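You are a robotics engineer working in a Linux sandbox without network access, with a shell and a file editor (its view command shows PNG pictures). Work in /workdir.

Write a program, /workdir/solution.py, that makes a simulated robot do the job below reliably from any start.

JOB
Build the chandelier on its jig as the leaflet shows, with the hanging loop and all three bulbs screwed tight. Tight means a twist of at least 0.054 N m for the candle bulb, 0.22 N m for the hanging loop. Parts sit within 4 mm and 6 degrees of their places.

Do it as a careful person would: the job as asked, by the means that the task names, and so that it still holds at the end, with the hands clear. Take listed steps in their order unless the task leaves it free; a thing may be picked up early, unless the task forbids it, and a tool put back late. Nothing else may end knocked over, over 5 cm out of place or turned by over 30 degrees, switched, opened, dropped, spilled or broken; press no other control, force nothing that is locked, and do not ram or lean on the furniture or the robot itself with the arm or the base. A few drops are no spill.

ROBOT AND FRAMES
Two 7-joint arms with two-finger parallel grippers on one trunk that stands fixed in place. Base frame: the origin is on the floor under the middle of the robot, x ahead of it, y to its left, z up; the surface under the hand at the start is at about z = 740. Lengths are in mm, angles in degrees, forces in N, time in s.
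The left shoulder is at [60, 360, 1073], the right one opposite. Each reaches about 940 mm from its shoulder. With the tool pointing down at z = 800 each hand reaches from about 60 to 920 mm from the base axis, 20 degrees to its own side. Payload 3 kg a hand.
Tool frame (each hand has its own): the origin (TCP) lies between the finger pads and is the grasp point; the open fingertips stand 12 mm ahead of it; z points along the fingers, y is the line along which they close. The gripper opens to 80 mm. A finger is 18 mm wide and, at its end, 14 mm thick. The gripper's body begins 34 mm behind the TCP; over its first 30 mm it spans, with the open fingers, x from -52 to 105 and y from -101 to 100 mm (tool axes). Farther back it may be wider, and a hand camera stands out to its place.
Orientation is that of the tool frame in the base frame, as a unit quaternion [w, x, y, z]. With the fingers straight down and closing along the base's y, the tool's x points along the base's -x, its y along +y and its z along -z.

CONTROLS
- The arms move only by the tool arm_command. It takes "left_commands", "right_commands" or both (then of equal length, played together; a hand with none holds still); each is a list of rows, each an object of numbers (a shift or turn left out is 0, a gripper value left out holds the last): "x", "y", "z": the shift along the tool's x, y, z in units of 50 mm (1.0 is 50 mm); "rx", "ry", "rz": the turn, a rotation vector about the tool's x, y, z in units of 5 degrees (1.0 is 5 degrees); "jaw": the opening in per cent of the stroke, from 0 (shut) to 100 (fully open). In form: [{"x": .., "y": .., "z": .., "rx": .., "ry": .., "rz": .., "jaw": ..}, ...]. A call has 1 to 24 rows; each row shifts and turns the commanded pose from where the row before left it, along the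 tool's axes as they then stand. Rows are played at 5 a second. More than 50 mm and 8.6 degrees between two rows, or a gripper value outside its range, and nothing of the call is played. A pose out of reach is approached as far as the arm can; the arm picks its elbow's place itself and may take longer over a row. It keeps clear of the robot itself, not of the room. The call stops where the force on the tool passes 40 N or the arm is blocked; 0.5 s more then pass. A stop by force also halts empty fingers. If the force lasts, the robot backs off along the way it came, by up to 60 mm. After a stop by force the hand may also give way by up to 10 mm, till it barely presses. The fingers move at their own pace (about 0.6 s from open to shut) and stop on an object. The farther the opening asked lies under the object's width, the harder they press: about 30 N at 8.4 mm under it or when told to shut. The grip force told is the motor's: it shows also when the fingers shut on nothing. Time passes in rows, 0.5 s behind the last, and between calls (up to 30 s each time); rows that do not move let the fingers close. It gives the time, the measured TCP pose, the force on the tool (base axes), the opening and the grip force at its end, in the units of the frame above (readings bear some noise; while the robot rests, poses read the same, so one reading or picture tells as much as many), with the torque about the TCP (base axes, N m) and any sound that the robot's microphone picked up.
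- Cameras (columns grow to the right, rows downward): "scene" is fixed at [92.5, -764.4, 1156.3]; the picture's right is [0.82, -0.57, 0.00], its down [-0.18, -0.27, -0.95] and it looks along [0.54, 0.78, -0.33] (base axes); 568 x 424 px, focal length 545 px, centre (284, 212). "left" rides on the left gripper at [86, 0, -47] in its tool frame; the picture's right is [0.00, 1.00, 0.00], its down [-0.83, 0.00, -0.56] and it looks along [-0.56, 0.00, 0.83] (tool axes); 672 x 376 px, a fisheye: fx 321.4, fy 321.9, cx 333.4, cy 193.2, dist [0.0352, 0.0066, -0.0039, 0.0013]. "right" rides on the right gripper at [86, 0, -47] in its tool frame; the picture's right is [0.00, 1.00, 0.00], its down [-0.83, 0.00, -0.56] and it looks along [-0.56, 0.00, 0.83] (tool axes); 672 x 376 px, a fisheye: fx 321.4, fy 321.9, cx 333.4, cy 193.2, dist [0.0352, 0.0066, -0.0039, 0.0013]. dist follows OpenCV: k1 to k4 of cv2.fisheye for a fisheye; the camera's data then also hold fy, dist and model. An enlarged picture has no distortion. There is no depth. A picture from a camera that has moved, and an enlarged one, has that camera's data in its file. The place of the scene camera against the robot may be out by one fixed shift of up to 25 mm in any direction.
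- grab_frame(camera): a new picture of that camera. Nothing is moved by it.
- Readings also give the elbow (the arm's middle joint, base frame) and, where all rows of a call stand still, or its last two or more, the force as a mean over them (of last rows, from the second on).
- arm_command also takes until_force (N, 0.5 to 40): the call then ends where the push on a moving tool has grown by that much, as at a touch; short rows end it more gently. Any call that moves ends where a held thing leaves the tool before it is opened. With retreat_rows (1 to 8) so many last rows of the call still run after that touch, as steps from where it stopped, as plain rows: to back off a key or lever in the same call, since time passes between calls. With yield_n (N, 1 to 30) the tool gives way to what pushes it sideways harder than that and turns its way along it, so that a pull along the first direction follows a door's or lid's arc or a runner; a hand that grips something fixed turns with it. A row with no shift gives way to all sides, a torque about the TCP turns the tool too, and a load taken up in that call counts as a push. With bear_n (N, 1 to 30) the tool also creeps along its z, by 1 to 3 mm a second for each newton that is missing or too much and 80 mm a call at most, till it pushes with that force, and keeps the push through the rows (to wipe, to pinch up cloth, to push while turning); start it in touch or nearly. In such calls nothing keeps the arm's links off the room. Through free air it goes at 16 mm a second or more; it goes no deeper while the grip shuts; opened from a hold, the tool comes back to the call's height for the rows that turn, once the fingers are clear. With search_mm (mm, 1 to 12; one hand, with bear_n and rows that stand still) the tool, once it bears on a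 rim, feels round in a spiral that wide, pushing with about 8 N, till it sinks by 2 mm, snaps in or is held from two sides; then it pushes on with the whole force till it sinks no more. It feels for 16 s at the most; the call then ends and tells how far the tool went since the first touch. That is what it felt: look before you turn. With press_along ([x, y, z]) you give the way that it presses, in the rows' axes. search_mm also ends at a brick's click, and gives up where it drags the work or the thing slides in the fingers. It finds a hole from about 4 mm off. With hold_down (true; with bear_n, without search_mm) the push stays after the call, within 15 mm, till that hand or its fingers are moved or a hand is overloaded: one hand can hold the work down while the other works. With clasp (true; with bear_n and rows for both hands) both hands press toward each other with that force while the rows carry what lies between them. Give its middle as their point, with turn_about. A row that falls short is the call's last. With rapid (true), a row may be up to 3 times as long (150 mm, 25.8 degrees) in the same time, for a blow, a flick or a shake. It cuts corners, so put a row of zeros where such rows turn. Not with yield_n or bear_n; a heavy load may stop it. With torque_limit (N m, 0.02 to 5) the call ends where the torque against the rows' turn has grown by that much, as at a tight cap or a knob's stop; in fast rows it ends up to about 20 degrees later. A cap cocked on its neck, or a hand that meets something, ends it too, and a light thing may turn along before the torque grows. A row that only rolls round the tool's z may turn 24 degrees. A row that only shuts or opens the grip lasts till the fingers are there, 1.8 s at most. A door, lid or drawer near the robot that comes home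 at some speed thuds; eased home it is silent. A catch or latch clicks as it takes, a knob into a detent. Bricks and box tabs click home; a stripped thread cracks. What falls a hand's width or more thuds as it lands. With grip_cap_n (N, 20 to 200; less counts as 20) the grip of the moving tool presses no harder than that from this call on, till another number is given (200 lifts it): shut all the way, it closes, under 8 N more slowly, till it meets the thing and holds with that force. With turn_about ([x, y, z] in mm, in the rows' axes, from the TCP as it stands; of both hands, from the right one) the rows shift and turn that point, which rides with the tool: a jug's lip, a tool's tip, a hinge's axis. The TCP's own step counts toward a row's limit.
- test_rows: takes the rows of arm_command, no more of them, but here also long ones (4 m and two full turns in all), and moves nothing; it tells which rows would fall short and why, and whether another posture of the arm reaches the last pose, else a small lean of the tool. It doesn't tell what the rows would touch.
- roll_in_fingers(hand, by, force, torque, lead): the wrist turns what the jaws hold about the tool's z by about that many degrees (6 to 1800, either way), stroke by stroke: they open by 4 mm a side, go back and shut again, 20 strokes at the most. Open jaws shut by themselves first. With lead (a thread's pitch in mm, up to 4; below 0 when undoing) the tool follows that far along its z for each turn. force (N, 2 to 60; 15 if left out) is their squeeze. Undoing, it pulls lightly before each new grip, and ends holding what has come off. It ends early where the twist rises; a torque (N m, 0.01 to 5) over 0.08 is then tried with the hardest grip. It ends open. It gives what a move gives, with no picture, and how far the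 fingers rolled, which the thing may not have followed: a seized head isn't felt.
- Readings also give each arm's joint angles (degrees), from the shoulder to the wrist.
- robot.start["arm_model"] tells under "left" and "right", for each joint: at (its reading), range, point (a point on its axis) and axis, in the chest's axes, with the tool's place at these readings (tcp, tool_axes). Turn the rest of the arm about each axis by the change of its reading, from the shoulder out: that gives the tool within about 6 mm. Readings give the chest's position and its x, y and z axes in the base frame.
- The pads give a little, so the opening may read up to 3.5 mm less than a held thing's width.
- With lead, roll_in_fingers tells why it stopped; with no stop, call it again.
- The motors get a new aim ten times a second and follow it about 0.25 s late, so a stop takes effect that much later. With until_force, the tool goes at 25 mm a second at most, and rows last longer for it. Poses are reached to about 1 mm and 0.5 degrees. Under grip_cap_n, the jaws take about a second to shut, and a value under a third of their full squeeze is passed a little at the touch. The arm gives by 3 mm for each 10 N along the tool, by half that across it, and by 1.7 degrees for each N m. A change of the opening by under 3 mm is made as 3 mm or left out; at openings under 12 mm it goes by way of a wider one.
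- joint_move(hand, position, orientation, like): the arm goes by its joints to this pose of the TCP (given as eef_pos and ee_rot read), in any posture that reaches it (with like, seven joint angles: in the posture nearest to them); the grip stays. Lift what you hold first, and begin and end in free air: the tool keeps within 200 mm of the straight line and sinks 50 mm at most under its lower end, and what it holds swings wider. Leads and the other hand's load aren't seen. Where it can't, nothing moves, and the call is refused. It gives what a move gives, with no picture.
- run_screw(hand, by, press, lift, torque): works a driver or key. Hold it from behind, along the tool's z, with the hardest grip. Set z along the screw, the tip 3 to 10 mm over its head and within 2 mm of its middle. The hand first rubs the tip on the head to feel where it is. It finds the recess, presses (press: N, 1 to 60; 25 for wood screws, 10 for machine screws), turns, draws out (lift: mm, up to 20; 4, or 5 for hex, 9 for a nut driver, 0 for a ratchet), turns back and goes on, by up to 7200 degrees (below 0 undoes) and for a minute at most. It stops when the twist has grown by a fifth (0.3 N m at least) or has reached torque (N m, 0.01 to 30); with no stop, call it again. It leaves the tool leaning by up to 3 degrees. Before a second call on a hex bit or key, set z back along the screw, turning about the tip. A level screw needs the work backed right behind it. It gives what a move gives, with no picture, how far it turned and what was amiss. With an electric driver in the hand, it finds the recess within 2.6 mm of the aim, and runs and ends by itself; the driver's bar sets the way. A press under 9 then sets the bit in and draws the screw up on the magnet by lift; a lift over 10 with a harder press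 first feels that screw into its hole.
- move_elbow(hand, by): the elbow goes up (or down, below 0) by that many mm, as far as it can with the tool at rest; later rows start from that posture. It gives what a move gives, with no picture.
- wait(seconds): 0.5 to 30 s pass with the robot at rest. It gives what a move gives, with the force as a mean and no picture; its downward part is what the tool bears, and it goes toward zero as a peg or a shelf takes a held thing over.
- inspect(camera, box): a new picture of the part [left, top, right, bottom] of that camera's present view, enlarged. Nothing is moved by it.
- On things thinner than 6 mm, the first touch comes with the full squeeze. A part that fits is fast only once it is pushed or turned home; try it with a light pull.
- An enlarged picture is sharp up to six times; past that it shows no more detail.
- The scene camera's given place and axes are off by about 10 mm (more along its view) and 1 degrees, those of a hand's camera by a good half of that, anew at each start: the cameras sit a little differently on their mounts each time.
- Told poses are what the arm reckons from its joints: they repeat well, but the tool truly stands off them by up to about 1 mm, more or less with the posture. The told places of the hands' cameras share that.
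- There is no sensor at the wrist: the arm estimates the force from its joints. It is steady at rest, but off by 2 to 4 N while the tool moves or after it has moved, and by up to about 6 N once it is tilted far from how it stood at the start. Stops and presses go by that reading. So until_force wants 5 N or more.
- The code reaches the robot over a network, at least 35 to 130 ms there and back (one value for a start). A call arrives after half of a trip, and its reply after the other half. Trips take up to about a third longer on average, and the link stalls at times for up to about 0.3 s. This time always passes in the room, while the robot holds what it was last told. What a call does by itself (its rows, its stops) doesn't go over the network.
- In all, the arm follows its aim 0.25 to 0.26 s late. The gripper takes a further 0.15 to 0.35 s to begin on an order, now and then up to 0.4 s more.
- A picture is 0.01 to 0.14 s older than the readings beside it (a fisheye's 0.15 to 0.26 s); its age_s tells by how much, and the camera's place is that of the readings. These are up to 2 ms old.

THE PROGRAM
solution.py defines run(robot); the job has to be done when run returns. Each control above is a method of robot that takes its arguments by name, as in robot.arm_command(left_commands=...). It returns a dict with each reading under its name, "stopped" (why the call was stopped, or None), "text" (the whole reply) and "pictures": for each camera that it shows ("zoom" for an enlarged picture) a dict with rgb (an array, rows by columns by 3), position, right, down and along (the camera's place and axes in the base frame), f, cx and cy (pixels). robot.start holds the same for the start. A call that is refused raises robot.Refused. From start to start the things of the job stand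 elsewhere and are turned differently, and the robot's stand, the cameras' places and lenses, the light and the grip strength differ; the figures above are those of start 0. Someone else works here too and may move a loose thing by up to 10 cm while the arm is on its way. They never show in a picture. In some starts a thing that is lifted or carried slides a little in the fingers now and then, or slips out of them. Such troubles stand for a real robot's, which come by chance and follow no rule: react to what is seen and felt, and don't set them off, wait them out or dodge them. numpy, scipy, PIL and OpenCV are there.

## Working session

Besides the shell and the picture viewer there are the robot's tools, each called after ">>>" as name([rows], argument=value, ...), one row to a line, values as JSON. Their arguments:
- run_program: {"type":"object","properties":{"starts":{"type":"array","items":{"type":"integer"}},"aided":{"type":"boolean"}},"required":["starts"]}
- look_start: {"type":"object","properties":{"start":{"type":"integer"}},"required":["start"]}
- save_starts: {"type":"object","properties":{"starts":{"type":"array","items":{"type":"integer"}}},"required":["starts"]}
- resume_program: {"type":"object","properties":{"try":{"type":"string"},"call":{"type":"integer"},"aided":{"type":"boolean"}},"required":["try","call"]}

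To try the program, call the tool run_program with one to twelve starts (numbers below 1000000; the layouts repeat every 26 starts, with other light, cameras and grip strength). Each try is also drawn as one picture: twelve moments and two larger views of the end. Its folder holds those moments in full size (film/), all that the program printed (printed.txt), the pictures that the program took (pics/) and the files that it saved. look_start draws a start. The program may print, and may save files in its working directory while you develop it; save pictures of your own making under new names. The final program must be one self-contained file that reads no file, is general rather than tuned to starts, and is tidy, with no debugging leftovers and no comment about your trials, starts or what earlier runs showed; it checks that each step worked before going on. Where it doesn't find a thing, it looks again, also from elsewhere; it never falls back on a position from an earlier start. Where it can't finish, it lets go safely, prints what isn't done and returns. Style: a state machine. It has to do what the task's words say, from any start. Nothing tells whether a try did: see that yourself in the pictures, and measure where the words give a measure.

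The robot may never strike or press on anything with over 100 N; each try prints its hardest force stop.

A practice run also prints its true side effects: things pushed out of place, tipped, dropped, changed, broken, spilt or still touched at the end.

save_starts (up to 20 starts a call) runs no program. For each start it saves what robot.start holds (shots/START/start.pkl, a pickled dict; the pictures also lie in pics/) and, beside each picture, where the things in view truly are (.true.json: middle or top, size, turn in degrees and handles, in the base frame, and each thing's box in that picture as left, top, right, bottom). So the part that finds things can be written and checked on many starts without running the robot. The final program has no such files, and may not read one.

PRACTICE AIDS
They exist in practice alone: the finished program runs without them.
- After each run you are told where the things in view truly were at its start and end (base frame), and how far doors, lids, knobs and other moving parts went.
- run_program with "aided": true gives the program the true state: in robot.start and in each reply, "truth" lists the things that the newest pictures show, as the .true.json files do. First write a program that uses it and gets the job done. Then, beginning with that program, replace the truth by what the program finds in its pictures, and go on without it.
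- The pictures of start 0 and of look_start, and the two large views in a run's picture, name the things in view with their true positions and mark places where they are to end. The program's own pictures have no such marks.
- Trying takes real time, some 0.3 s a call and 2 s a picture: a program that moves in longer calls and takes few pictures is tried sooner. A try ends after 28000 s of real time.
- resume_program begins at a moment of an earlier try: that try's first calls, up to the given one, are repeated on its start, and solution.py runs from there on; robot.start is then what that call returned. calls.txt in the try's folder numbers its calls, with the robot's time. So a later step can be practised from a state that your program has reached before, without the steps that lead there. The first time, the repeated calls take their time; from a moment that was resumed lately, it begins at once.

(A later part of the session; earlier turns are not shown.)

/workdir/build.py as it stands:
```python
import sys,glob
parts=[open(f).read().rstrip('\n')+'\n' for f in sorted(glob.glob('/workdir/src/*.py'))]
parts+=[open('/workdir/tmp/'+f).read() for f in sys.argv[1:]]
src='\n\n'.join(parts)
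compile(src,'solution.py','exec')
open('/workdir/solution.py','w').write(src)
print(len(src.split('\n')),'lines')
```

```bash
cd /workdir; cat src/i_handling.py src/j_screwing.py src/k_machine.py
```

```text
# ---------------------------------------------------------------------------------------------
# Handling parts
# ---------------------------------------------------------------------------------------------

SEEN = 0.35
HOVER = 32.0
SIGHT_OFFSETS = {"cover": 60, "cup": 35}


class PartLost(StepFailed):
    """A part is not where it was thought to be."""

    def __init__(self, part):
        super().__init__(f"the {part.kind} is not where it should be")
        self.part = part


def sight(shop, arm, thing, spread, search, points=None):
    """Measures a thing anew, in an enlarged picture of it or of some of its points."""
    points = thing.surface(8) if points is None else points
    view = arm.zoom(points, 6 + search)
    return fit_shape(thing.shape, [view], thing.pose, spread, Pose(points.mean(0)),
                     shop.around(thing), search)


def sight_loose(shop, arm, part):
    if is_upright(part.pose):
        spread = [4, 4, 0.7, 0, 0, 2 if part.kind in TURNED_PARTS else 0]
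    else:
        spread = [4, 4, 1, 5, 5, 8]
    fit = sight(shop, arm, part, spread, 8)
    if fit.score < SEEN:
        raise PartLost(part)
    part.pose = fit.pose


def check_grip(shop, arm):
    """Measures how the part sits in the fingers; it may have slid."""
    part = arm.load
    if not arm.holds():
        raise StepFailed(f"the {part.kind} has slipped out")
    part.pose = arm.pose * arm.grip
    view = arm.zoom(part.surface(8), 12)
    twist = 3 if part.kind in TURNED_PARTS or angle_between(part.pose.axis, arm.pose.axis) < 125 else 0
    firm, slid = (fit_shape(part.shape, [view], part.pose, spread, arm.pose, shop.around(part), search)
                  for spread, search in (([1.5, 0.7, 1, 1, 2, twist], 3), ([4, 0.7, 6, 2, 8, twist], 9)))
    fit = slid if slid.score > firm.score + 0.05 else firm
    if fit.score > 0.25:
        part.pose, arm.grip = fit.pose, arm.pose.inverse() * fit.pose


def home_in(arm, tool, way, distances):
    """Nears the tool pose in steps that each take out the error of the last."""
    for distance in distances:
        error = tool.shifted(way * distance) * arm.pose.inverse()
        if arm.feel(error * arm.aim, shift=12):
            raise StepFailed("the hand met something")


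def close_on(arm, part, hold, tool, way):
    """Goes the last way to the tool pose, feeling for anything in between, and grips the part."""
    if arm.feel(arm.aim.shifted(tool.p - arm.pose.p), shift=5, until_force=8):
        if (arm.pose.p - tool.p) @ way > 2:
            raise StepFailed(f"the fingers met something on the way to the {part.kind}")
        arm.feel(arm.aim.shifted(way))
    arm.jaw(0)
    if abs(arm.width + 1 - hold.width) > 4.5:
        arm.jaw(opening_for(hold))
        raise PartLost(part)
    arm.take(part)
    arm.grip.p[1] -= arm.grip(UP * hold.height)[1]


def fetch(shop, plan):
    arm, part, hold = plan.arm, plan.part, plan.hold
    arm.jaw(opening_for(hold))
    above = part.surface(8)[:, 2].max() + HOVER - plan.tool.p[2]
    shop.travel(arm, plan.tool.shifted(UP * above))
    before = part.pose
    sight_loose(shop, arm, part)
    centre = before(UP * hold.height)
    swing = turn_of(part.pose.R @ before.R.T)[2]
    tool = plan.tool.turned(rot_z(swing), centre).shifted((part.pose(UP * hold.height) - centre) * (1, 1, 0))
    if not np.isfinite(Scene(shop, shop.standing(part)).holding(arm, hold, [tool]).cost):
        raise StepFailed(f"there is no room for the hand at the {part.kind}")
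    way = rising_way(tool)
    home_in(arm, tool, way, [above - 4, above - 10])
    close_on(arm, part, hold, tool, way)
    arm.move(arm.aim.shifted(UP * 35), shift=12)
    check_grip(shop, arm)


def let_go(shop, arm, part, width):
    """Opens the fingers and lifts them above the part and whatever it sits on."""
    arm.jaw(width)
    arm.load = arm.grip = None
    top = max(thing.surface(8)[:, 2].max() for thing in shop.standing()
              if flat_distance(thing.pose.p, part.pose.p) < 6)
    clear = arm.aim.shifted(rising_way(arm.aim) * 20)
    clear = Pose((*clear.p[:2], max(top + HOVER, clear.p[2])), clear.R)
    arm.move(arm.aim.shifted(rising_way(arm.aim) * 20), clear, clear, shift=15)


def put_down(shop, arm, hold, spots):
    """Sets the held part down at the first of the spots that the hand can get to."""
    part, scene = arm.load, Scene(shop, shop.standing())
    choices = (scene.setting(arm, hold, arm.grip, spot.shifted(UP * 4)) for spot in spots)
    tool = next((choice.tool for choice in choices if np.isfinite(choice.cost)), None)
    if tool is None:
        raise StepFailed(f"there is no room to put the {part.kind} down")
    shop.travel(arm, tool.shifted(UP * 25))
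    check_grip(shop, arm)
    arm.move(tool.shifted(UP * 10), shift=8)
    arm.feel(tool.shifted(-UP * 9), shift=2, until_force=5)
    held = arm.pose * arm.grip
    part.pose = resting(part.kind, nearest_rest(part.kind, held.R)).shifted(
        vec(*held(LOOKS[part.kind].probe)[:2], TABLE))
    let_go(shop, arm, part, opening_for(hold))
    sight_loose(shop, arm, part)


def meeting_pose(shop, giver, taking):
    """Where the giver offers the part: both hands lean toward each other, low over the table."""
    taker, relief = shop.other(giver), Scene(shop, shop.standing()).relief
    down, apart = unit(UP + taking.axis), unit(taking.axis - UP)
    outward = heading(90 * giver.side)
    rotation = np.c_[-UP, outward, np.cross(-UP, outward)] @ np.array([down, apart, np.cross(down, apart)])
    places = [shop.hub.pose.p + place for place in product((-200, -150), (-150, -75, 0, 75, 150),
                                                          (110, 150, 190, 240, 300))]
    offers = [Pose(place, rot_y(pitch) @ rotation) for place, pitch in product(places, (0, -15))]
    costs = np.array([(offer.p[2] - TABLE) / 25 for offer in offers])
    for back in (0, 100):
        costs += relief.crowding(giver, [offer * Pose(-UP * back) for offer in offers], giver.surface())
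        costs += relief.crowding(taker, [offer * taking * Pose(-UP * back) for offer in offers],
                                 taker.surface())
    if not np.isfinite(costs.min()):
        raise StepFailed("there is no room for the hands to meet")
    return offers[int(np.argmin(costs))]


def hand_over(shop, giver, grip):
    """The other hand takes the held part by its top, in this grip."""
    taker, part = shop.other(giver), giver.load
    hold = TOP_HOLDS[part.kind]

    def taking():
        roll = 0 if part.kind in TURNED_PARTS else bearing(giver.grip.R[2])
        return giver.grip * Pose(R=rot_z(roll)) * grip.inverse()

    shop.park(taker)
    taker.jaw(opening_for(hold))
    shop.travel(giver, meeting_pose(shop, giver, taking()))
    check_grip(shop, giver)
    tool, back = giver.pose * taking(), part.pose.axis
    shop.fly(taker, tool.shifted(back * 100))
    taker.move(tool.shifted(back * 60), tool.shifted(back * 60), shift=20)
    view = taker.zoom(part.surface(8), 10)
    fit = fit_shape(part.shape, [view], part.pose, [2, 2, 2, 2, 2, 2], giver.pose,
                    [(fingers(giver.width), giver.pose)], 5)
    if fit.score < SEEN:
        raise StepFailed(f"the {taker.name} camera does not see the {part.kind}")
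    part.pose, giver.grip = fit.pose, giver.pose.inverse() * fit.pose
    tool = giver.pose * taking()
    home_in(taker, tool, back, [48, 40])
    try:
        close_on(taker, part, hold, tool, back)
    except StepFailed as failure:
        taker.move(tool.shifted(back * 60), shift=15)
        raise StepFailed(f"the {taker.name} hand did not get the {part.kind}") from failure
    giver.jaw(giver.width + 16)
    giver.load = giver.grip = None
    giver.move(giver.aim * Pose(-UP * 40), giver.aim * Pose(-UP * 100), shift=20)
    check_grip(shop, taker)


def holding_at(arm, goal):
    """The tool pose, nearest to the present one, that has the held part at the goal."""
    if arm.load.kind != "arm":
        now = arm.pose * arm.grip
        goal = Pose(goal.p, aligning(now.axis, goal.axis) @ now.R)
    return goal * arm.grip.inverse()


def sight_host(shop, arm, seat, tool):
    """Hovers over the seat, a wide part held off to one side, and measures what it goes on."""
    host, aside = seat.base, SIGHT_OFFSETS.get(seat.kind, 0)
    hover = tool.shifted(UP * (seat.depth + 22) - aside * heading(bearing(tool.R[:, 0])))
    lift = Scene(shop, shop.standing()).relief.lifts(arm, [hover], arm.surface(), 9)[0]
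    shop.travel(arm, hover.shifted(UP * max(lift, 0)))
    check_grip(shop, arm)
    points = host.surface(5)
    if seat.kind != "shade":
        mouth = seat.goal((-ARM_SPAN, 0, 35) if seat.kind == "arm" else UP * seat.depth)
        points = points[np.linalg.norm(points - mouth, axis=1) < (70 if seat.kind == "arm" else 45)]
    fit = sight(shop, arm, host, [2, 2, 0.5, 0.3, 0.3, 1 if seat.kind == "arm" else 0], 3, points)
    if fit.score > SEEN:
        host.pose = fit.pose
    arm.move(Pose((*holding_at(arm, seat.goal).p[:2], arm.aim.p[2]), arm.aim.R), shift=20)


def insert(shop, arm, seat):
    """Slides the held part on to its seat, as far as the hand can follow it."""
    choice = Scene(shop, shop.standing(), seat).seating(arm, arm.grip)
    if not np.isfinite(choice.cost):
        raise StepFailed(f"the {arm.name} hand cannot bring the {seat.kind} to its seat")
    arm.trying = choice.tool
    sight_host(shop, arm, seat, choice.tool)
    tool, way = holding_at(arm, seat.goal), seat.goal.axis

    def left():
        return (arm.pose.p - tool.p) @ way

    home_in(arm, tool, way, [seat.depth + gap for gap in (14, 8, 3)])
    lowest = choice.drop if choice.drop else -3
    for _ in range(3):
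        end = arm.aim.shifted(-way * (left() - lowest))
        arm.feel(arm.aim.shifted(-way * min(10, left() - lowest)), end, shift=2.5, until_force=5)
        if left() > choice.drop + 2.5 and (left() > seat.depth - 5 or seat.kind == "arm"):
            arm.play([{}] * 2, bear_n=5, search_mm=3, press_along=list(-way @ arm.pose.R))
            arm.aim = arm.pose
        if not arm.holds():
            raise StepFailed(f"the {seat.kind} has slipped out")
        if left() < choice.drop + 2.5:
            break
    if left() > max(choice.drop + 2.5, seat.depth - 25):
        raise StepFailed(f"the {seat.kind} does not go on")
    arm.load.pose = Pose(seat.goal.p, (arm.pose * arm.grip).R)


def check_seated(shop, arm, seat, part):
    """Makes sure that the part is down on its seat; a part that is stuck higher up is found."""
    goal = seat.goal.shifted(-seat.goal.axis * seat.thread)
    part.pose = Pose(goal.p, aligning(part.pose.axis, goal.axis) @ part.pose.R)
    spread = [1, 1, 3, 1, 1, 2 if part.kind in TURNED_PARTS else 0]
    fit = sight(shop, arm, part, spread, 5)
    if fit.score > SEEN and np.linalg.norm(fit.pose.p - goal.p) < 3.5:
        part.pose = fit.pose
        return
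    heights = np.arange(0, seat.depth + seat.thread + 6, 6)
    view = arm.zoom(np.concatenate([part.surface(8), part.surface(8) + UP * heights[-1]]), 8)
    fit = max((fit_shape(part.shape, [view], part.pose.shifted(UP * height), spread, None,
                         shop.around(part), 4) for height in heights), key=lambda fit: fit.score)
    if fit.score < SEEN + 0.1:
        raise PartLost(part)
    part.pose = fit.pose
    if np.linalg.norm(fit.pose.p - goal.p) > 3.5:
        raise StepFailed(f"the {part.kind} is not down on its seat")
# ---------------------------------------------------------------------------------------------
# Screwing
# ---------------------------------------------------------------------------------------------

# A thread: its pitch, the twist (N m) to reach, degrees for each row, and where to grip the part.
Thread = namedtuple("Thread", "pitch twist swing hold opening")
THREADS = {"bulb": Thread(2.5, 0.17, 8, Hold(42, 32), 48), "loop": Thread(1.5, 0.36, 5, Hold(44, 6), 46)}


class Crank:
    """Turns a part on its thread, stroke by stroke, within the sweep that the hand has room for.

    The hand starts at the sweep's beginning, with the part in its fingers or between them.
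    """

    def __init__(self, shop, arm, seat):
        self.arm, self.seat, self.part, self.thread = arm, seat, seat.part, THREADS[seat.kind]
        self.rotation, self.angle, self.turned = arm.aim.R, 0.0, 0.0
        tools = [arm.aim.turned(rot_z(azimuth), self.part.pose.p) for azimuth in AZIMUTHS]
        costs = Scene(shop, shop.standing(), seat).around.crowding(arm, tools, hand_surface(50))
        self.sweep = 10.0 * free_turns(np.r_[0, costs[1:]])[0]
        if self.sweep < 20:
            raise StepFailed(f"there is no room to turn the {seat.kind}")

    def turn(self, angle, **options):
        """Turns the gripped part clockwise, following the thread; returns why it was stopped."""
        arm, start = self.arm, self.arm.aim
        steps = np.linspace(0, angle, math.ceil(angle / self.thread.swing - 0.01) + 1)[1:]
        poses = [start.turned(rot_z(-step), self.part.pose.p).shifted(-UP * self.thread.pitch * step / 360)
                 for step in steps]
        before = bearing(arm.pose.R[:, 0])
        stopped = arm.feel(*poses, swing=8.5, **options)
        angle -= wrap(angle - (before - bearing(arm.pose.R[:, 0])))
        self.angle, self.turned = self.angle + angle, self.turned + angle
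        sunk = min(self.thread.pitch * self.turned / 360, self.seat.thread)
        self.part.pose = Pose((*self.part.pose.p[:2], self.seat.goal.p[2] - sunk),
                              rot_z(-angle) @ self.part.pose.R)
        if stopped and "torque" not in stopped:
            raise StepFailed(f"the {self.part.kind} could not be turned: {stopped}")
        return stopped

    def twist(self):
        return self.arm.read("moment")[2]

    def stroke(self, most):
        """One stroke; tells whether the part has come tight in it."""
        end = min(self.sweep, self.angle + most)
        while end - self.angle > 4 and self.twist() < self.thread.twist:
            if self.turn(min(end - self.angle, 24 * self.thread.swing), torque_limit=0.25):
                for _ in range(8):
                    if self.twist() < self.thread.twist:
                        self.turn(1.5)
        return self.twist() >= self.thread.twist

    def regrip(self):
        """Opens, turns back and grips again: a bulb anywhere, the loop by its flat sides."""
        arm, hold = self.arm, self.thread.hold
        arm.jaw(self.thread.opening)
        arm.load = arm.grip = None
        start = 0.0
        if self.part.kind == "loop":
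            start = (bearing(self.rotation[:, 1]) - bearing(self.part.pose.R[:, 0])) % 180
        centre = self.part.pose(UP * hold.height)
        angles = np.linspace(self.angle, start, math.ceil(abs(self.angle - start) / 8) + 2)
        arm.move(*(Pose(centre, rot_z(-angle) @ self.rotation) for angle in angles), swing=8.5)
        home_in(arm, arm.aim, UP, [0])
        self.angle = start
        arm.jaw(0)
        if abs(arm.width + 1 - hold.width) > 4.5:
            raise StepFailed(f"the fingers did not get the {self.part.kind}")
        arm.feel(arm.aim.shifted(-UP * 0.5))


def reach_round(shop, seat):
    """Brings an open hand round a part that stands on its thread; returns that arm."""
    scene, thread = Scene(shop, shop.standing(), seat), THREADS[seat.kind]
    choice, arm = min(((scene.seating(arm, top_grip(seat.kind, 0, tilt)), arm)
                       for arm, tilt in product(shop.arms, (0, 10))), key=lambda pair: pair[0].cost)
    if not np.isfinite(choice.cost):
        raise CannotFinish(f"no hand can turn the {seat.kind}")
    arm.trying = choice.tool
    arm.jaw(thread.opening)
    shop.travel(arm, choice.tool.shifted(UP * 55))
    fit = sight(shop, arm, seat.part, [1, 1, 4, 2, 2, 10 if seat.kind == "loop" else 0], 8)
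    if fit.score < SEEN:
        raise PartLost(seat.part)
    seat.part.pose = fit.pose
    if arm.feel(Pose(fit.pose(UP * thread.hold.height), choice.tool.R), shift=5, until_force=8):
        raise StepFailed(f"the fingers met something on the way to the {seat.kind}")
    return arm


def screw_tight(shop, seat):
    """Screws the part down on its seat until it is tight; returns the arm that did it."""
    thread = THREADS[seat.kind]
    arm = next((arm for arm in shop.arms if arm.load), None) or reach_round(shop, seat)
    try:
        crank = Crank(shop, arm, seat)
        if arm.load:
            arm.feel(arm.aim.shifted(-UP))
            crank.stroke(120)
        while crank.turned < 360 * (1.5 * seat.thread / thread.pitch + 1):
            crank.regrip()
            if crank.stroke(360):
                return arm
        raise StepFailed(f"the {seat.kind} does not come tight")
    finally:
        let_go(shop, arm, seat.part, thread.opening)
# ---------------------------------------------------------------------------------------------
# The job
# ---------------------------------------------------------------------------------------------

class State(Enum):
    FIND_JIG = auto()
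    CALIBRATE = auto()
    SURVEY = auto()
    PLAN = auto()
    FETCH = auto()
    HAND_OVER = auto()
    PUT_ASIDE = auto()
    INSERT = auto()
    SCREW = auto()
    RECOVER = auto()
    PUT_BACK = auto()
    SEARCH = auto()
    FINISH = auto()
    GIVE_UP = auto()
    END = auto()


class Builder:
    """The state machine. Each state is the method of its name, which returns the next state."""
    SURVEYS = ((0, 180), (60, 150), (-60, 210))
    MOST_FAILURES, MOST_TRIES = 12, 3

    def __init__(self, robot):
        self.robot = robot
        self.shop = Workshop(robot)
        self.planner = Planner(self.shop)
        self.views = []
        self.seat = self.move = self.origin = self.lost = self.failed = self.trouble = None
        self.failures = self.tries = self.surveys = 0

    def run(self):
        state = State.FIND_JIG
        while state is not State.END:
            try:
                state = getattr(self, state.name.lower())()
            except (StepFailed, self.robot.Refused) as failure:
                self.failed, self.trouble = state, failure
                self.failures += 1
                state = State.RECOVER if self.failures < self.MOST_FAILURES else State.GIVE_UP
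            except CannotFinish as reason:
                self.trouble, state = reason, State.GIVE_UP

    def holder(self):
        return next((arm for arm in self.shop.arms if arm.load), None)

    def find_jig(self):
        find_jig(self.shop)
        return State.CALIBRATE

    def calibrate(self):
        for arm in self.shop.arms[::-1]:
            if not arm.calibrated:
                self.views += calibrate(self.shop, arm)
                self.views += overview(self.shop, arm, *self.SURVEYS[0])
        return State.SURVEY

    def survey(self):
        """Finds all parts that are not known; each further round looks from other places."""
        shop = self.shop
        if not self.views:
            for arm in shop.arms:
                self.views += overview(shop, arm, *self.SURVEYS[self.surveys])
        missing = take_stock(shop, self.views, bool(shop.seats or self.surveys))
        self.views, self.surveys = [], self.surveys + 1
        if missing and self.surveys < len(self.SURVEYS):
            return State.SURVEY
        if missing := [kind for kind in missing if kind not in FIXTURES]:
            raise CannotFinish("not found: " + ", ".join(missing))
        if not shop.seats:
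            shop.lay_out()
        self.surveys = 0
        return State.PLAN

    def plan(self):
        self.seat, self.tries = self.shop.next_seat(), 0
        if self.seat is None:
            return State.FINISH
        if self.seat.part:
            return State.SCREW
        self.move = self.planner.next_plan(self.seat)
        return State.FETCH

    def fetch(self):
        move = self.move
        move.arm.trying, self.origin = move.tool, move.part.pose
        fetch(self.shop, move)
        move.arm.trying = None
        return self.onward()

    def onward(self):
        if self.move.spot:
            return State.PUT_ASIDE
        return State.INSERT if self.holder() is self.move.placer else State.HAND_OVER

    def hand_over(self):
        hand_over(self.shop, self.move.arm, self.move.grip)
        return State.INSERT

    def put_aside(self):
        put_down(self.shop, self.move.arm, self.move.hold, [self.move.spot])
        return State.PLAN

    def insert(self):
        arm, part, seat = self.move.placer, self.move.part, self.seat
        insert(self.shop, arm, seat)
        if seat.thread:
            seat.part = part
            return State.SCREW
        let_go(self.shop, arm, part, opening_for(TOP_HOLDS[part.kind]))
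        return self.confirm(arm, part)

    def screw(self):
        return self.confirm(screw_tight(self.shop, self.seat), self.seat.part)

    def confirm(self, arm, part):
        check_seated(self.shop, arm, self.seat, part)
        self.seat.part, self.seat.done = part, True
        arm.trying, self.failures = None, 0
        return State.PLAN

    def recover(self):
        """After a failed step: sees what the hands still hold, and where to go on from."""
        shop = self.shop
        shop.arms[0].settle()
        if isinstance(self.trouble, PartLost):
            self.lost = self.trouble.part
        for arm in shop.arms:
            arm.aim = arm.pose
            if arm.load and not arm.holds():
                self.lost, arm.load.pose = arm.load, arm.pose * arm.grip
                arm.load = arm.grip = None
            if arm.trying and not self.lost:
                arm.failures.append(arm.trying)
            arm.trying = None
        if self.lost:
            return State.SEARCH
        if self.holder():
            self.tries += 1
            return self.onward() if self.tries < self.MOST_TRIES else State.PUT_BACK
        if self.failed in (State.FIND_JIG, State.CALIBRATE, State.SURVEY):
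            return self.failed
        return State.PLAN

    def put_back(self):
        shop, arm = self.shop, self.holder()
        part, hold, origin = arm.load, self.move.hold, self.origin
        if arm is not self.move.arm:
            hold, origin = TOP_HOLDS[part.kind], Pose((*origin.p[:2], TABLE))
        put_down(shop, arm, hold, [origin] + [spot for _, spot in self.planner.spots(part, origin)])
        return State.PLAN

    def search(self):
        """Looks for a lost part: on its seat, then round where it was last, then everywhere."""
        shop, part, seat = self.shop, self.lost, self.seat
        place = vec(*part.pose(part.shape.middle)[:2], TABLE)
        if part in shop.things:
            shop.things.remove(part)
        if seat.part is part:
            seat.part = None
        views = look_round(shop, place)
        self.lost = None
        if part.kind == seat.kind and (found := find_on_seat(shop, seat, views)):
            shop.things.append(found)
            if np.linalg.norm(found.pose.p - seat.goal.p) < 3.5:
                seat.part, seat.done = found, not seat.thread
        check_neighbours(shop, views, place)
        missing = take_stock(shop, views, True, place)
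        return State.SURVEY if set(missing) - set(FIXTURES) else State.PLAN

    def finish(self):
        for arm in self.shop.arms:
            self.shop.park(arm)
        print("The chandelier is built.")
        return State.END

    def give_up(self):
        steps = [self.put_back] if self.holder() else []
        for step in steps + [partial(self.shop.park, arm) for arm in self.shop.arms]:
            try:
                step()
            except (StepFailed, self.robot.Refused) as failure:
                print(f"While stopping: {failure}.")
        undone = [seat.kind for seat in self.shop.seats if not seat.done] or ["everything"]
        print(f"Stopped: {self.trouble}. Not done: {', '.join(undone)}.")
        return State.END


def run(robot):
    Builder(robot).run()
```

```bash
cd /workdir; python3 build.py dev.py full.py
```

```text
2278 lines
```

>>> run_program(starts=[0], aided=true)

```text
start 0: the program ran to its end; ended at 1774 s after 1107 calls; force stops 0; side effects: none; picture: runs/023_start0/film.png
truly, at the start (base frame, mm): chandelier arm middle [617.0, 260.0, 803.0], turned -180.0 degrees; brass cup middle [712.0, 140.0, 747.0], turned 62.0 degrees; candle sleeve middle [559.0, 208.0, 765.0], turned 173.0 degrees; glass shade middle [758.0, 26.0, 795.0], turned 4.0 degrees; chandelier arm middle [617.0, 330.0, 803.0], turned -180.0 degrees; brass cup middle [594.0, 505.0, 747.0], turned -76.0 degrees; candle sleeve middle [411.0, -19.0, 765.0], turned 6.0 degrees; glass shade middle [484.0, -97.0, 795.0], turned -119.0 degrees; chandelier arm middle [617.0, 400.0, 803.0], turned -180.0 degrees; brass cup middle [416.0, 482.0, 747.0], turned 149.0 degrees; candle sleeve middle [477.0, 330.0, 765.0], turned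 36.0 degrees; glass shade middle [450.0, -208.0, 795.0], turned 84.0 degrees; hub cover middle [676.0, -363.0, 755.0], turned -179.0 degrees; stem column middle [374.0, -183.0, 777.0], turned -20.0 degrees; brass collar middle [614.0, -80.0, 752.0], turned 87.0 degrees; candle bulb middle [419.0, 96.0, 756.0], turned -26.0 degrees
truly, at the end (base frame, mm): chandelier arm middle [523.0, 118.0, 819.0], turned 119.0 degrees; brass cup middle [496.0, -57.0, 824.0], turned 27.0 degrees; candle sleeve middle [497.0, -57.0, 847.0], turned 113.0 degrees; glass shade middle [758.0, 26.0, 795.0], turned 4.0 degrees; chandelier arm middle [521.0, -16.0, 818.0], turned -121.0 degrees; brass cup middle [684.0, 45.0, 825.0], turned -127.0 degrees; candle sleeve middle [499.0, 159.0, 847.0], turned -54.0 degrees; glass shade middle [406.0, -108.0, 795.0], turned -149.0 degrees; chandelier arm middle [637.0, 47.0, 819.0], turned -3.0 degrees; brass cup middle [500.0, 158.0, 825.0], turned 109.0 degrees; candle sleeve middle [684.0, 44.0, 847.0], turned 23.0 degrees; glass shade middle [450.0, -208.0, 795.0], turned 84.0 degrees; hub cover middle [560.0, 50.0, 827.0], turned 53.0 degrees; stem column middle [560.0, 50.0, 879.0], turned -102.0 degrees; brass collar middle [560.0, 50.0, 929.0], turned 28.0 degrees; candle bulb middle [419.0, 96.0, 756.0], turned -26.0 degrees
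R 179 PUT_ASIDE arm the loop is not where it should be
R 814 SCREW bulb the bulb is not down on its seat
R 835 SCREW bulb the bulb is not down on its seat
R 856 SCREW bulb the bulb is not down on its seat
R 879 SCREW bulb the bulb is not down on its seat
R 906 SCREW bulb the bulb is not where it should be
Stopped: not found: bulb. Not done: bulb, bulb, bulb, shade, shade, shade.
```

```bash
cd /workdir/runs/023_start0; ls | grep -v '^v0\|^v1\|^st' ; grep -v '   fit' dev.txt | cut -c1-220 | head -150
```

```text
calls.txt
calls_dev.txt
dev.txt
film
film.png
fits.pkl
pics
printed.txt
solution.py
## find_jig call 0 t 0.0  
## calibrate call 1 t 0.0  
CAL left [-0.   3.4  5.1] [-0.11, -0.43, 0.05] [-1.9  0.6 -0.9] [559.6  49.7 740. ]
CAL right [-7.1  0.4 -5.2] [0.46, -0.39, -0.5] [ 0.  0. -1.] [559.6  49.7 740. ]
## survey call 144 t 178.2  
## plan call 155 t 260.3  
   PLAN loop [469.5 204.3 756.4] right az -161 tilt 12 Hold(height=7, width=25) right [382.4 231.9 756.4] 13.4
## fetch call 155 t 260.3 arm 
   truth []
## put_aside call 170 t 283.8 arm 
## recover call 179 t 295.6 arm TROUBLE: the loop is not where it should be
## search call 180 t 297.2 arm 
## plan call 206 t 338.3 arm 
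   PLAN shade [483.2 -98.5 739.8] left az 160 tilt 0 Hold(height=96, width=54) left [ 404.4 -110.3  739.8] 12.0
## fetch call 206 t 338.3 arm 
   truth [([758.0, 26.0, 795.0], 4.0, 0), ([483.0, -98.0, 830.0], -119.0, 0), ([450.0, -208.0, 795.0], 84.0, 0)]
## put_aside call 217 t 352.5 arm 
   truth [([758.0, 26.0, 795.0], 4.0, 0), ([406.0, -108.0, 795.0], -149.0, 0), ([450.0, -208.0, 795.0], 84.0, 0)]
## plan call 226 t 364.3 arm 
   PLAN arm [568.4 400.  748.1] left az -90 tilt 0 Hold(height=101, width=17) left seat 2.4
## fetch call 226 t 364.3 arm 
   truth [([617.0, 260.0, 803.0], -180.0, 0), ([617.0, 330.0, 803.0], -180.0, 0), ([617.0, 400.0, 838.0], 180.0, 0)]
## insert call 238 t 381.2 arm 
   truth [([617.0, 260.0, 803.0], -180.0, 0), ([617.0, 330.0, 803.0], -180.0, 0), ([638.0, 50.0, 818.0], 0.0, 1)]
## plan call 252 t 401.6 arm 
   PLAN arm [569.3 260.6 748.1] left az 89 tilt 0 Hold(height=101, width=17) left seat 2.2
## fetch call 252 t 401.6 arm 
   truth [([614.0, 260.0, 837.0], 180.0, 0), ([617.0, 330.0, 803.0], -180.0, 0), ([638.0, 50.0, 818.0], 0.0, 1)]
## insert call 263 t 414.5 arm 
   truth [([521.0, 118.0, 818.0], 120.0, 1), ([617.0, 330.0, 803.0], -180.0, 0), ([638.0, 50.0, 818.0], 0.0, 1)]
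## plan call 276 t 431.2 arm 
   PLAN arm [569.2 329.5 748.3] left az 90 tilt 0 Hold(height=101, width=17) left seat 2.2
## fetch call 276 t 431.2 arm 
   truth [([521.0, 118.0, 818.0], 120.0, 1), ([617.0, 329.0, 838.0], -180.0, 0), ([638.0, 50.0, 818.0], 0.0, 1)]
## insert call 287 t 443.5 arm 
   truth [([521.0, 118.0, 818.0], 120.0, 1), ([521.0, -17.0, 818.0], -120.0, 1), ([638.0, 50.0, 818.0], 0.0, 1)]
## plan call 301 t 464.4 arm 
   PLAN cover [ 675.1 -365.   740. ] right az 90 tilt 45 Hold(height=33.5, width=24) right seat 12.5
## fetch call 301 t 464.4 cover 
   truth [([676.0, -363.0, 789.0], -179.0, 0)]
## insert call 316 t 487.0 cover 
   truth [([561.0, 51.0, 827.0], 54.0, 0)]
## plan call 333 t 525.2 cover 
   PLAN column [ 372.9 -184.1  740. ] right az 20 tilt 10 Hold(height=71, width=22) right seat 7.4
## fetch call 333 t 525.2 column 
   truth [([374.0, -183.0, 812.0], -20.0, 0)]
## insert call 344 t 539.5 column 
   truth [([560.0, 50.0, 880.0], -102.0, 0)]
## plan call 358 t 563.0 column 
   PLAN collar [613.2 -82.4 740. ] right az -40 tilt 0 Hold(height=14, width=36) right seat 2.3
## fetch call 358 t 563.0 collar 
   truth [([612.0, -82.0, 787.0], 87.0, 0)]
## insert call 369 t 576.2 collar 
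   truth [([560.0, 51.0, 929.0], 27.0, 0)]
## plan call 382 t 592.8 collar 
   PLAN loop [385.3 228.7 756.6] right az -156 tilt 0 Hold(height=7, width=25) left seat 3.9
## fetch call 382 t 592.8 loop 
   truth []
## hand_over call 393 t 607.1 loop 
   truth []
## insert call 410 t 630.2 loop 
   truth []
## screw call 425 t 669.2 loop 
   truth []
## plan call 552 t 942.9 loop 
   PLAN cup [593.5 504.  740.1] left az 60 tilt 10 Hold(height=15, width=60) left seat 4.3
## fetch call 552 t 942.9 cup 
   truth [([712.0, 140.0, 747.0], 62.0, 0), ([592.0, 506.0, 782.0], -76.0, 0), ([416.0, 482.0, 747.0], 149.0, 0)]
## insert call 563 t 958.8 cup 
   truth [([712.0, 140.0, 747.0], 62.0, 0), ([684.0, 47.0, 824.0], -125.0, 1), ([416.0, 482.0, 747.0], 149.0, 0)]
## plan call 576 t 978.2 cup 
   PLAN cup [415.5 481.2 740. ] left az -160 tilt 10 Hold(height=15, width=60) left seat 4.2
## fetch call 576 t 978.2 cup 
   truth [([712.0, 140.0, 747.0], 62.0, 0), ([684.0, 47.0, 824.0], -125.0, 1), ([417.0, 482.0, 783.0], 149.0, 0)]
## insert call 588 t 995.6 cup 
   truth [([712.0, 140.0, 747.0], 62.0, 0), ([684.0, 49.0, 824.0], -125.0, 1), ([500.0, 158.0, 824.0], 109.0, 0)]
## plan call 603 t 1019.1 cup 
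   PLAN cup [712.9 139.4 739.8] left az 60 tilt 10 Hold(height=15, width=60) left seat 4.6
## fetch call 603 t 1019.1 cup 
   truth [([711.0, 141.0, 782.0], 63.0, 0), ([684.0, 49.0, 824.0], -125.0, 1), ([500.0, 158.0, 824.0], 109.0, 0)]
## insert call 614 t 1035.7 cup 
   truth [([498.0, -58.0, 823.0], 28.0, 1), ([684.0, 49.0, 824.0], -125.0, 1), ([499.0, 158.0, 824.0], 109.0, 0)]
## plan call 627 t 1055.2 cup 
   PLAN sleeve [476.2 330.2 740.1] left az 160 tilt 0 Hold(height=42, width=25) left seat 2.2
## fetch call 627 t 1055.2 sleeve 
   truth [([559.0, 208.0, 765.0], 173.0, 0), ([411.0, -19.0, 765.0], 6.0, 0), ([476.0, 329.0, 801.0], 35.0, 0)]
## insert call 638 t 1071.7 sleeve 
   truth [([559.0, 208.0, 765.0], 173.0, 0), ([411.0, -19.0, 765.0], 6.0, 0), ([685.0, 49.0, 845.0], 26.0, 1)]
## plan call 651 t 1090.5 sleeve 
   PLAN sleeve [409.4 -20.4 739.9] left az 120 tilt 10 Hold(height=42, width=25) left seat 3.8
## fetch call 651 t 1090.5 sleeve 
   truth [([559.0, 208.0, 765.0], 173.0, 0), ([410.0, -20.0, 801.0], 6.0, 0), ([685.0, 49.0, 845.0], 26.0, 1)]
## insert call 662 t 1105.0 sleeve 
   truth [([559.0, 208.0, 765.0], 173.0, 0), ([498.0, 158.0, 847.0], -54.0, 0), ([684.0, 49.0, 846.0], 26.0, 1)]
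## plan call 677 t 1125.4 sleeve 
   PLAN sleeve [557.6 207.7 740.1] left az -180 tilt 10 Hold(height=42, width=25) left seat 4.0
## fetch call 677 t 1125.4 sleeve 
   truth [([559.0, 208.0, 800.0], 173.0, 0), ([498.0, 158.0, 847.0], -54.0, 0), ([684.0, 49.0, 846.0], 26.0, 1)]
## insert call 688 t 1140.4 sleeve 
   truth [([498.0, -58.0, 846.0], 114.0, 1), ([498.0, 158.0, 847.0], -54.0, 0), ([684.0, 49.0, 846.0], 26.0, 1)]
## plan call 702 t 1160.6 sleeve 
   PLAN bulb [ 682.4 -161.9  760.1] right az -117 tilt 0 Hold(height=6, width=11) left seat 4.0
## fetch call 702 t 1160.6 bulb 
   truth [([419.0, 96.0, 756.0], -26.0, 90)]
## hand_over call 717 t 1184.5 bulb 
   truth [([419.0, 96.0, 756.0], -26.0, 90)]
## insert call 734 t 1209.6 bulb 
   truth [([419.0, 96.0, 756.0], -26.0, 90)]
## screw call 748 t 1230.0 bulb 
## recover call 814 t 1355.9 bulb TROUBLE: the bulb is not down on its seat
## plan call 815 t 1358.1 bulb 
## screw call 815 t 1358.1 bulb 
## recover call 835 t 1389.0 bulb TROUBLE: the bulb is not down on its seat
## plan call 836 t 1391.1 bulb 
## screw call 836 t 1391.1 bulb 
## recover call 856 t 1420.0 bulb TROUBLE: the bulb is not down on its seat
## plan call 857 t 1422.0 bulb 
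## screw call 857 t 1422.0 bulb 
## recover call 879 t 1454.0 bulb TROUBLE: the bulb is not down on its seat
## plan call 880 t 1456.0 bulb 
## screw call 880 t 1456.0 bulb 
## recover call 906 t 1489.9 bulb TROUBLE: the bulb is not where it should be
## search call 907 t 1491.9 bulb 
## survey call 930 t 1527.8 bulb 
## survey call 986 t 1610.2 bulb 
## survey call 1045 t 1687.6 bulb 
## give_up call 1104 t 1768.6 bulb TROUBLE: not found: bulb
## END 1773.6 170.392836539
```

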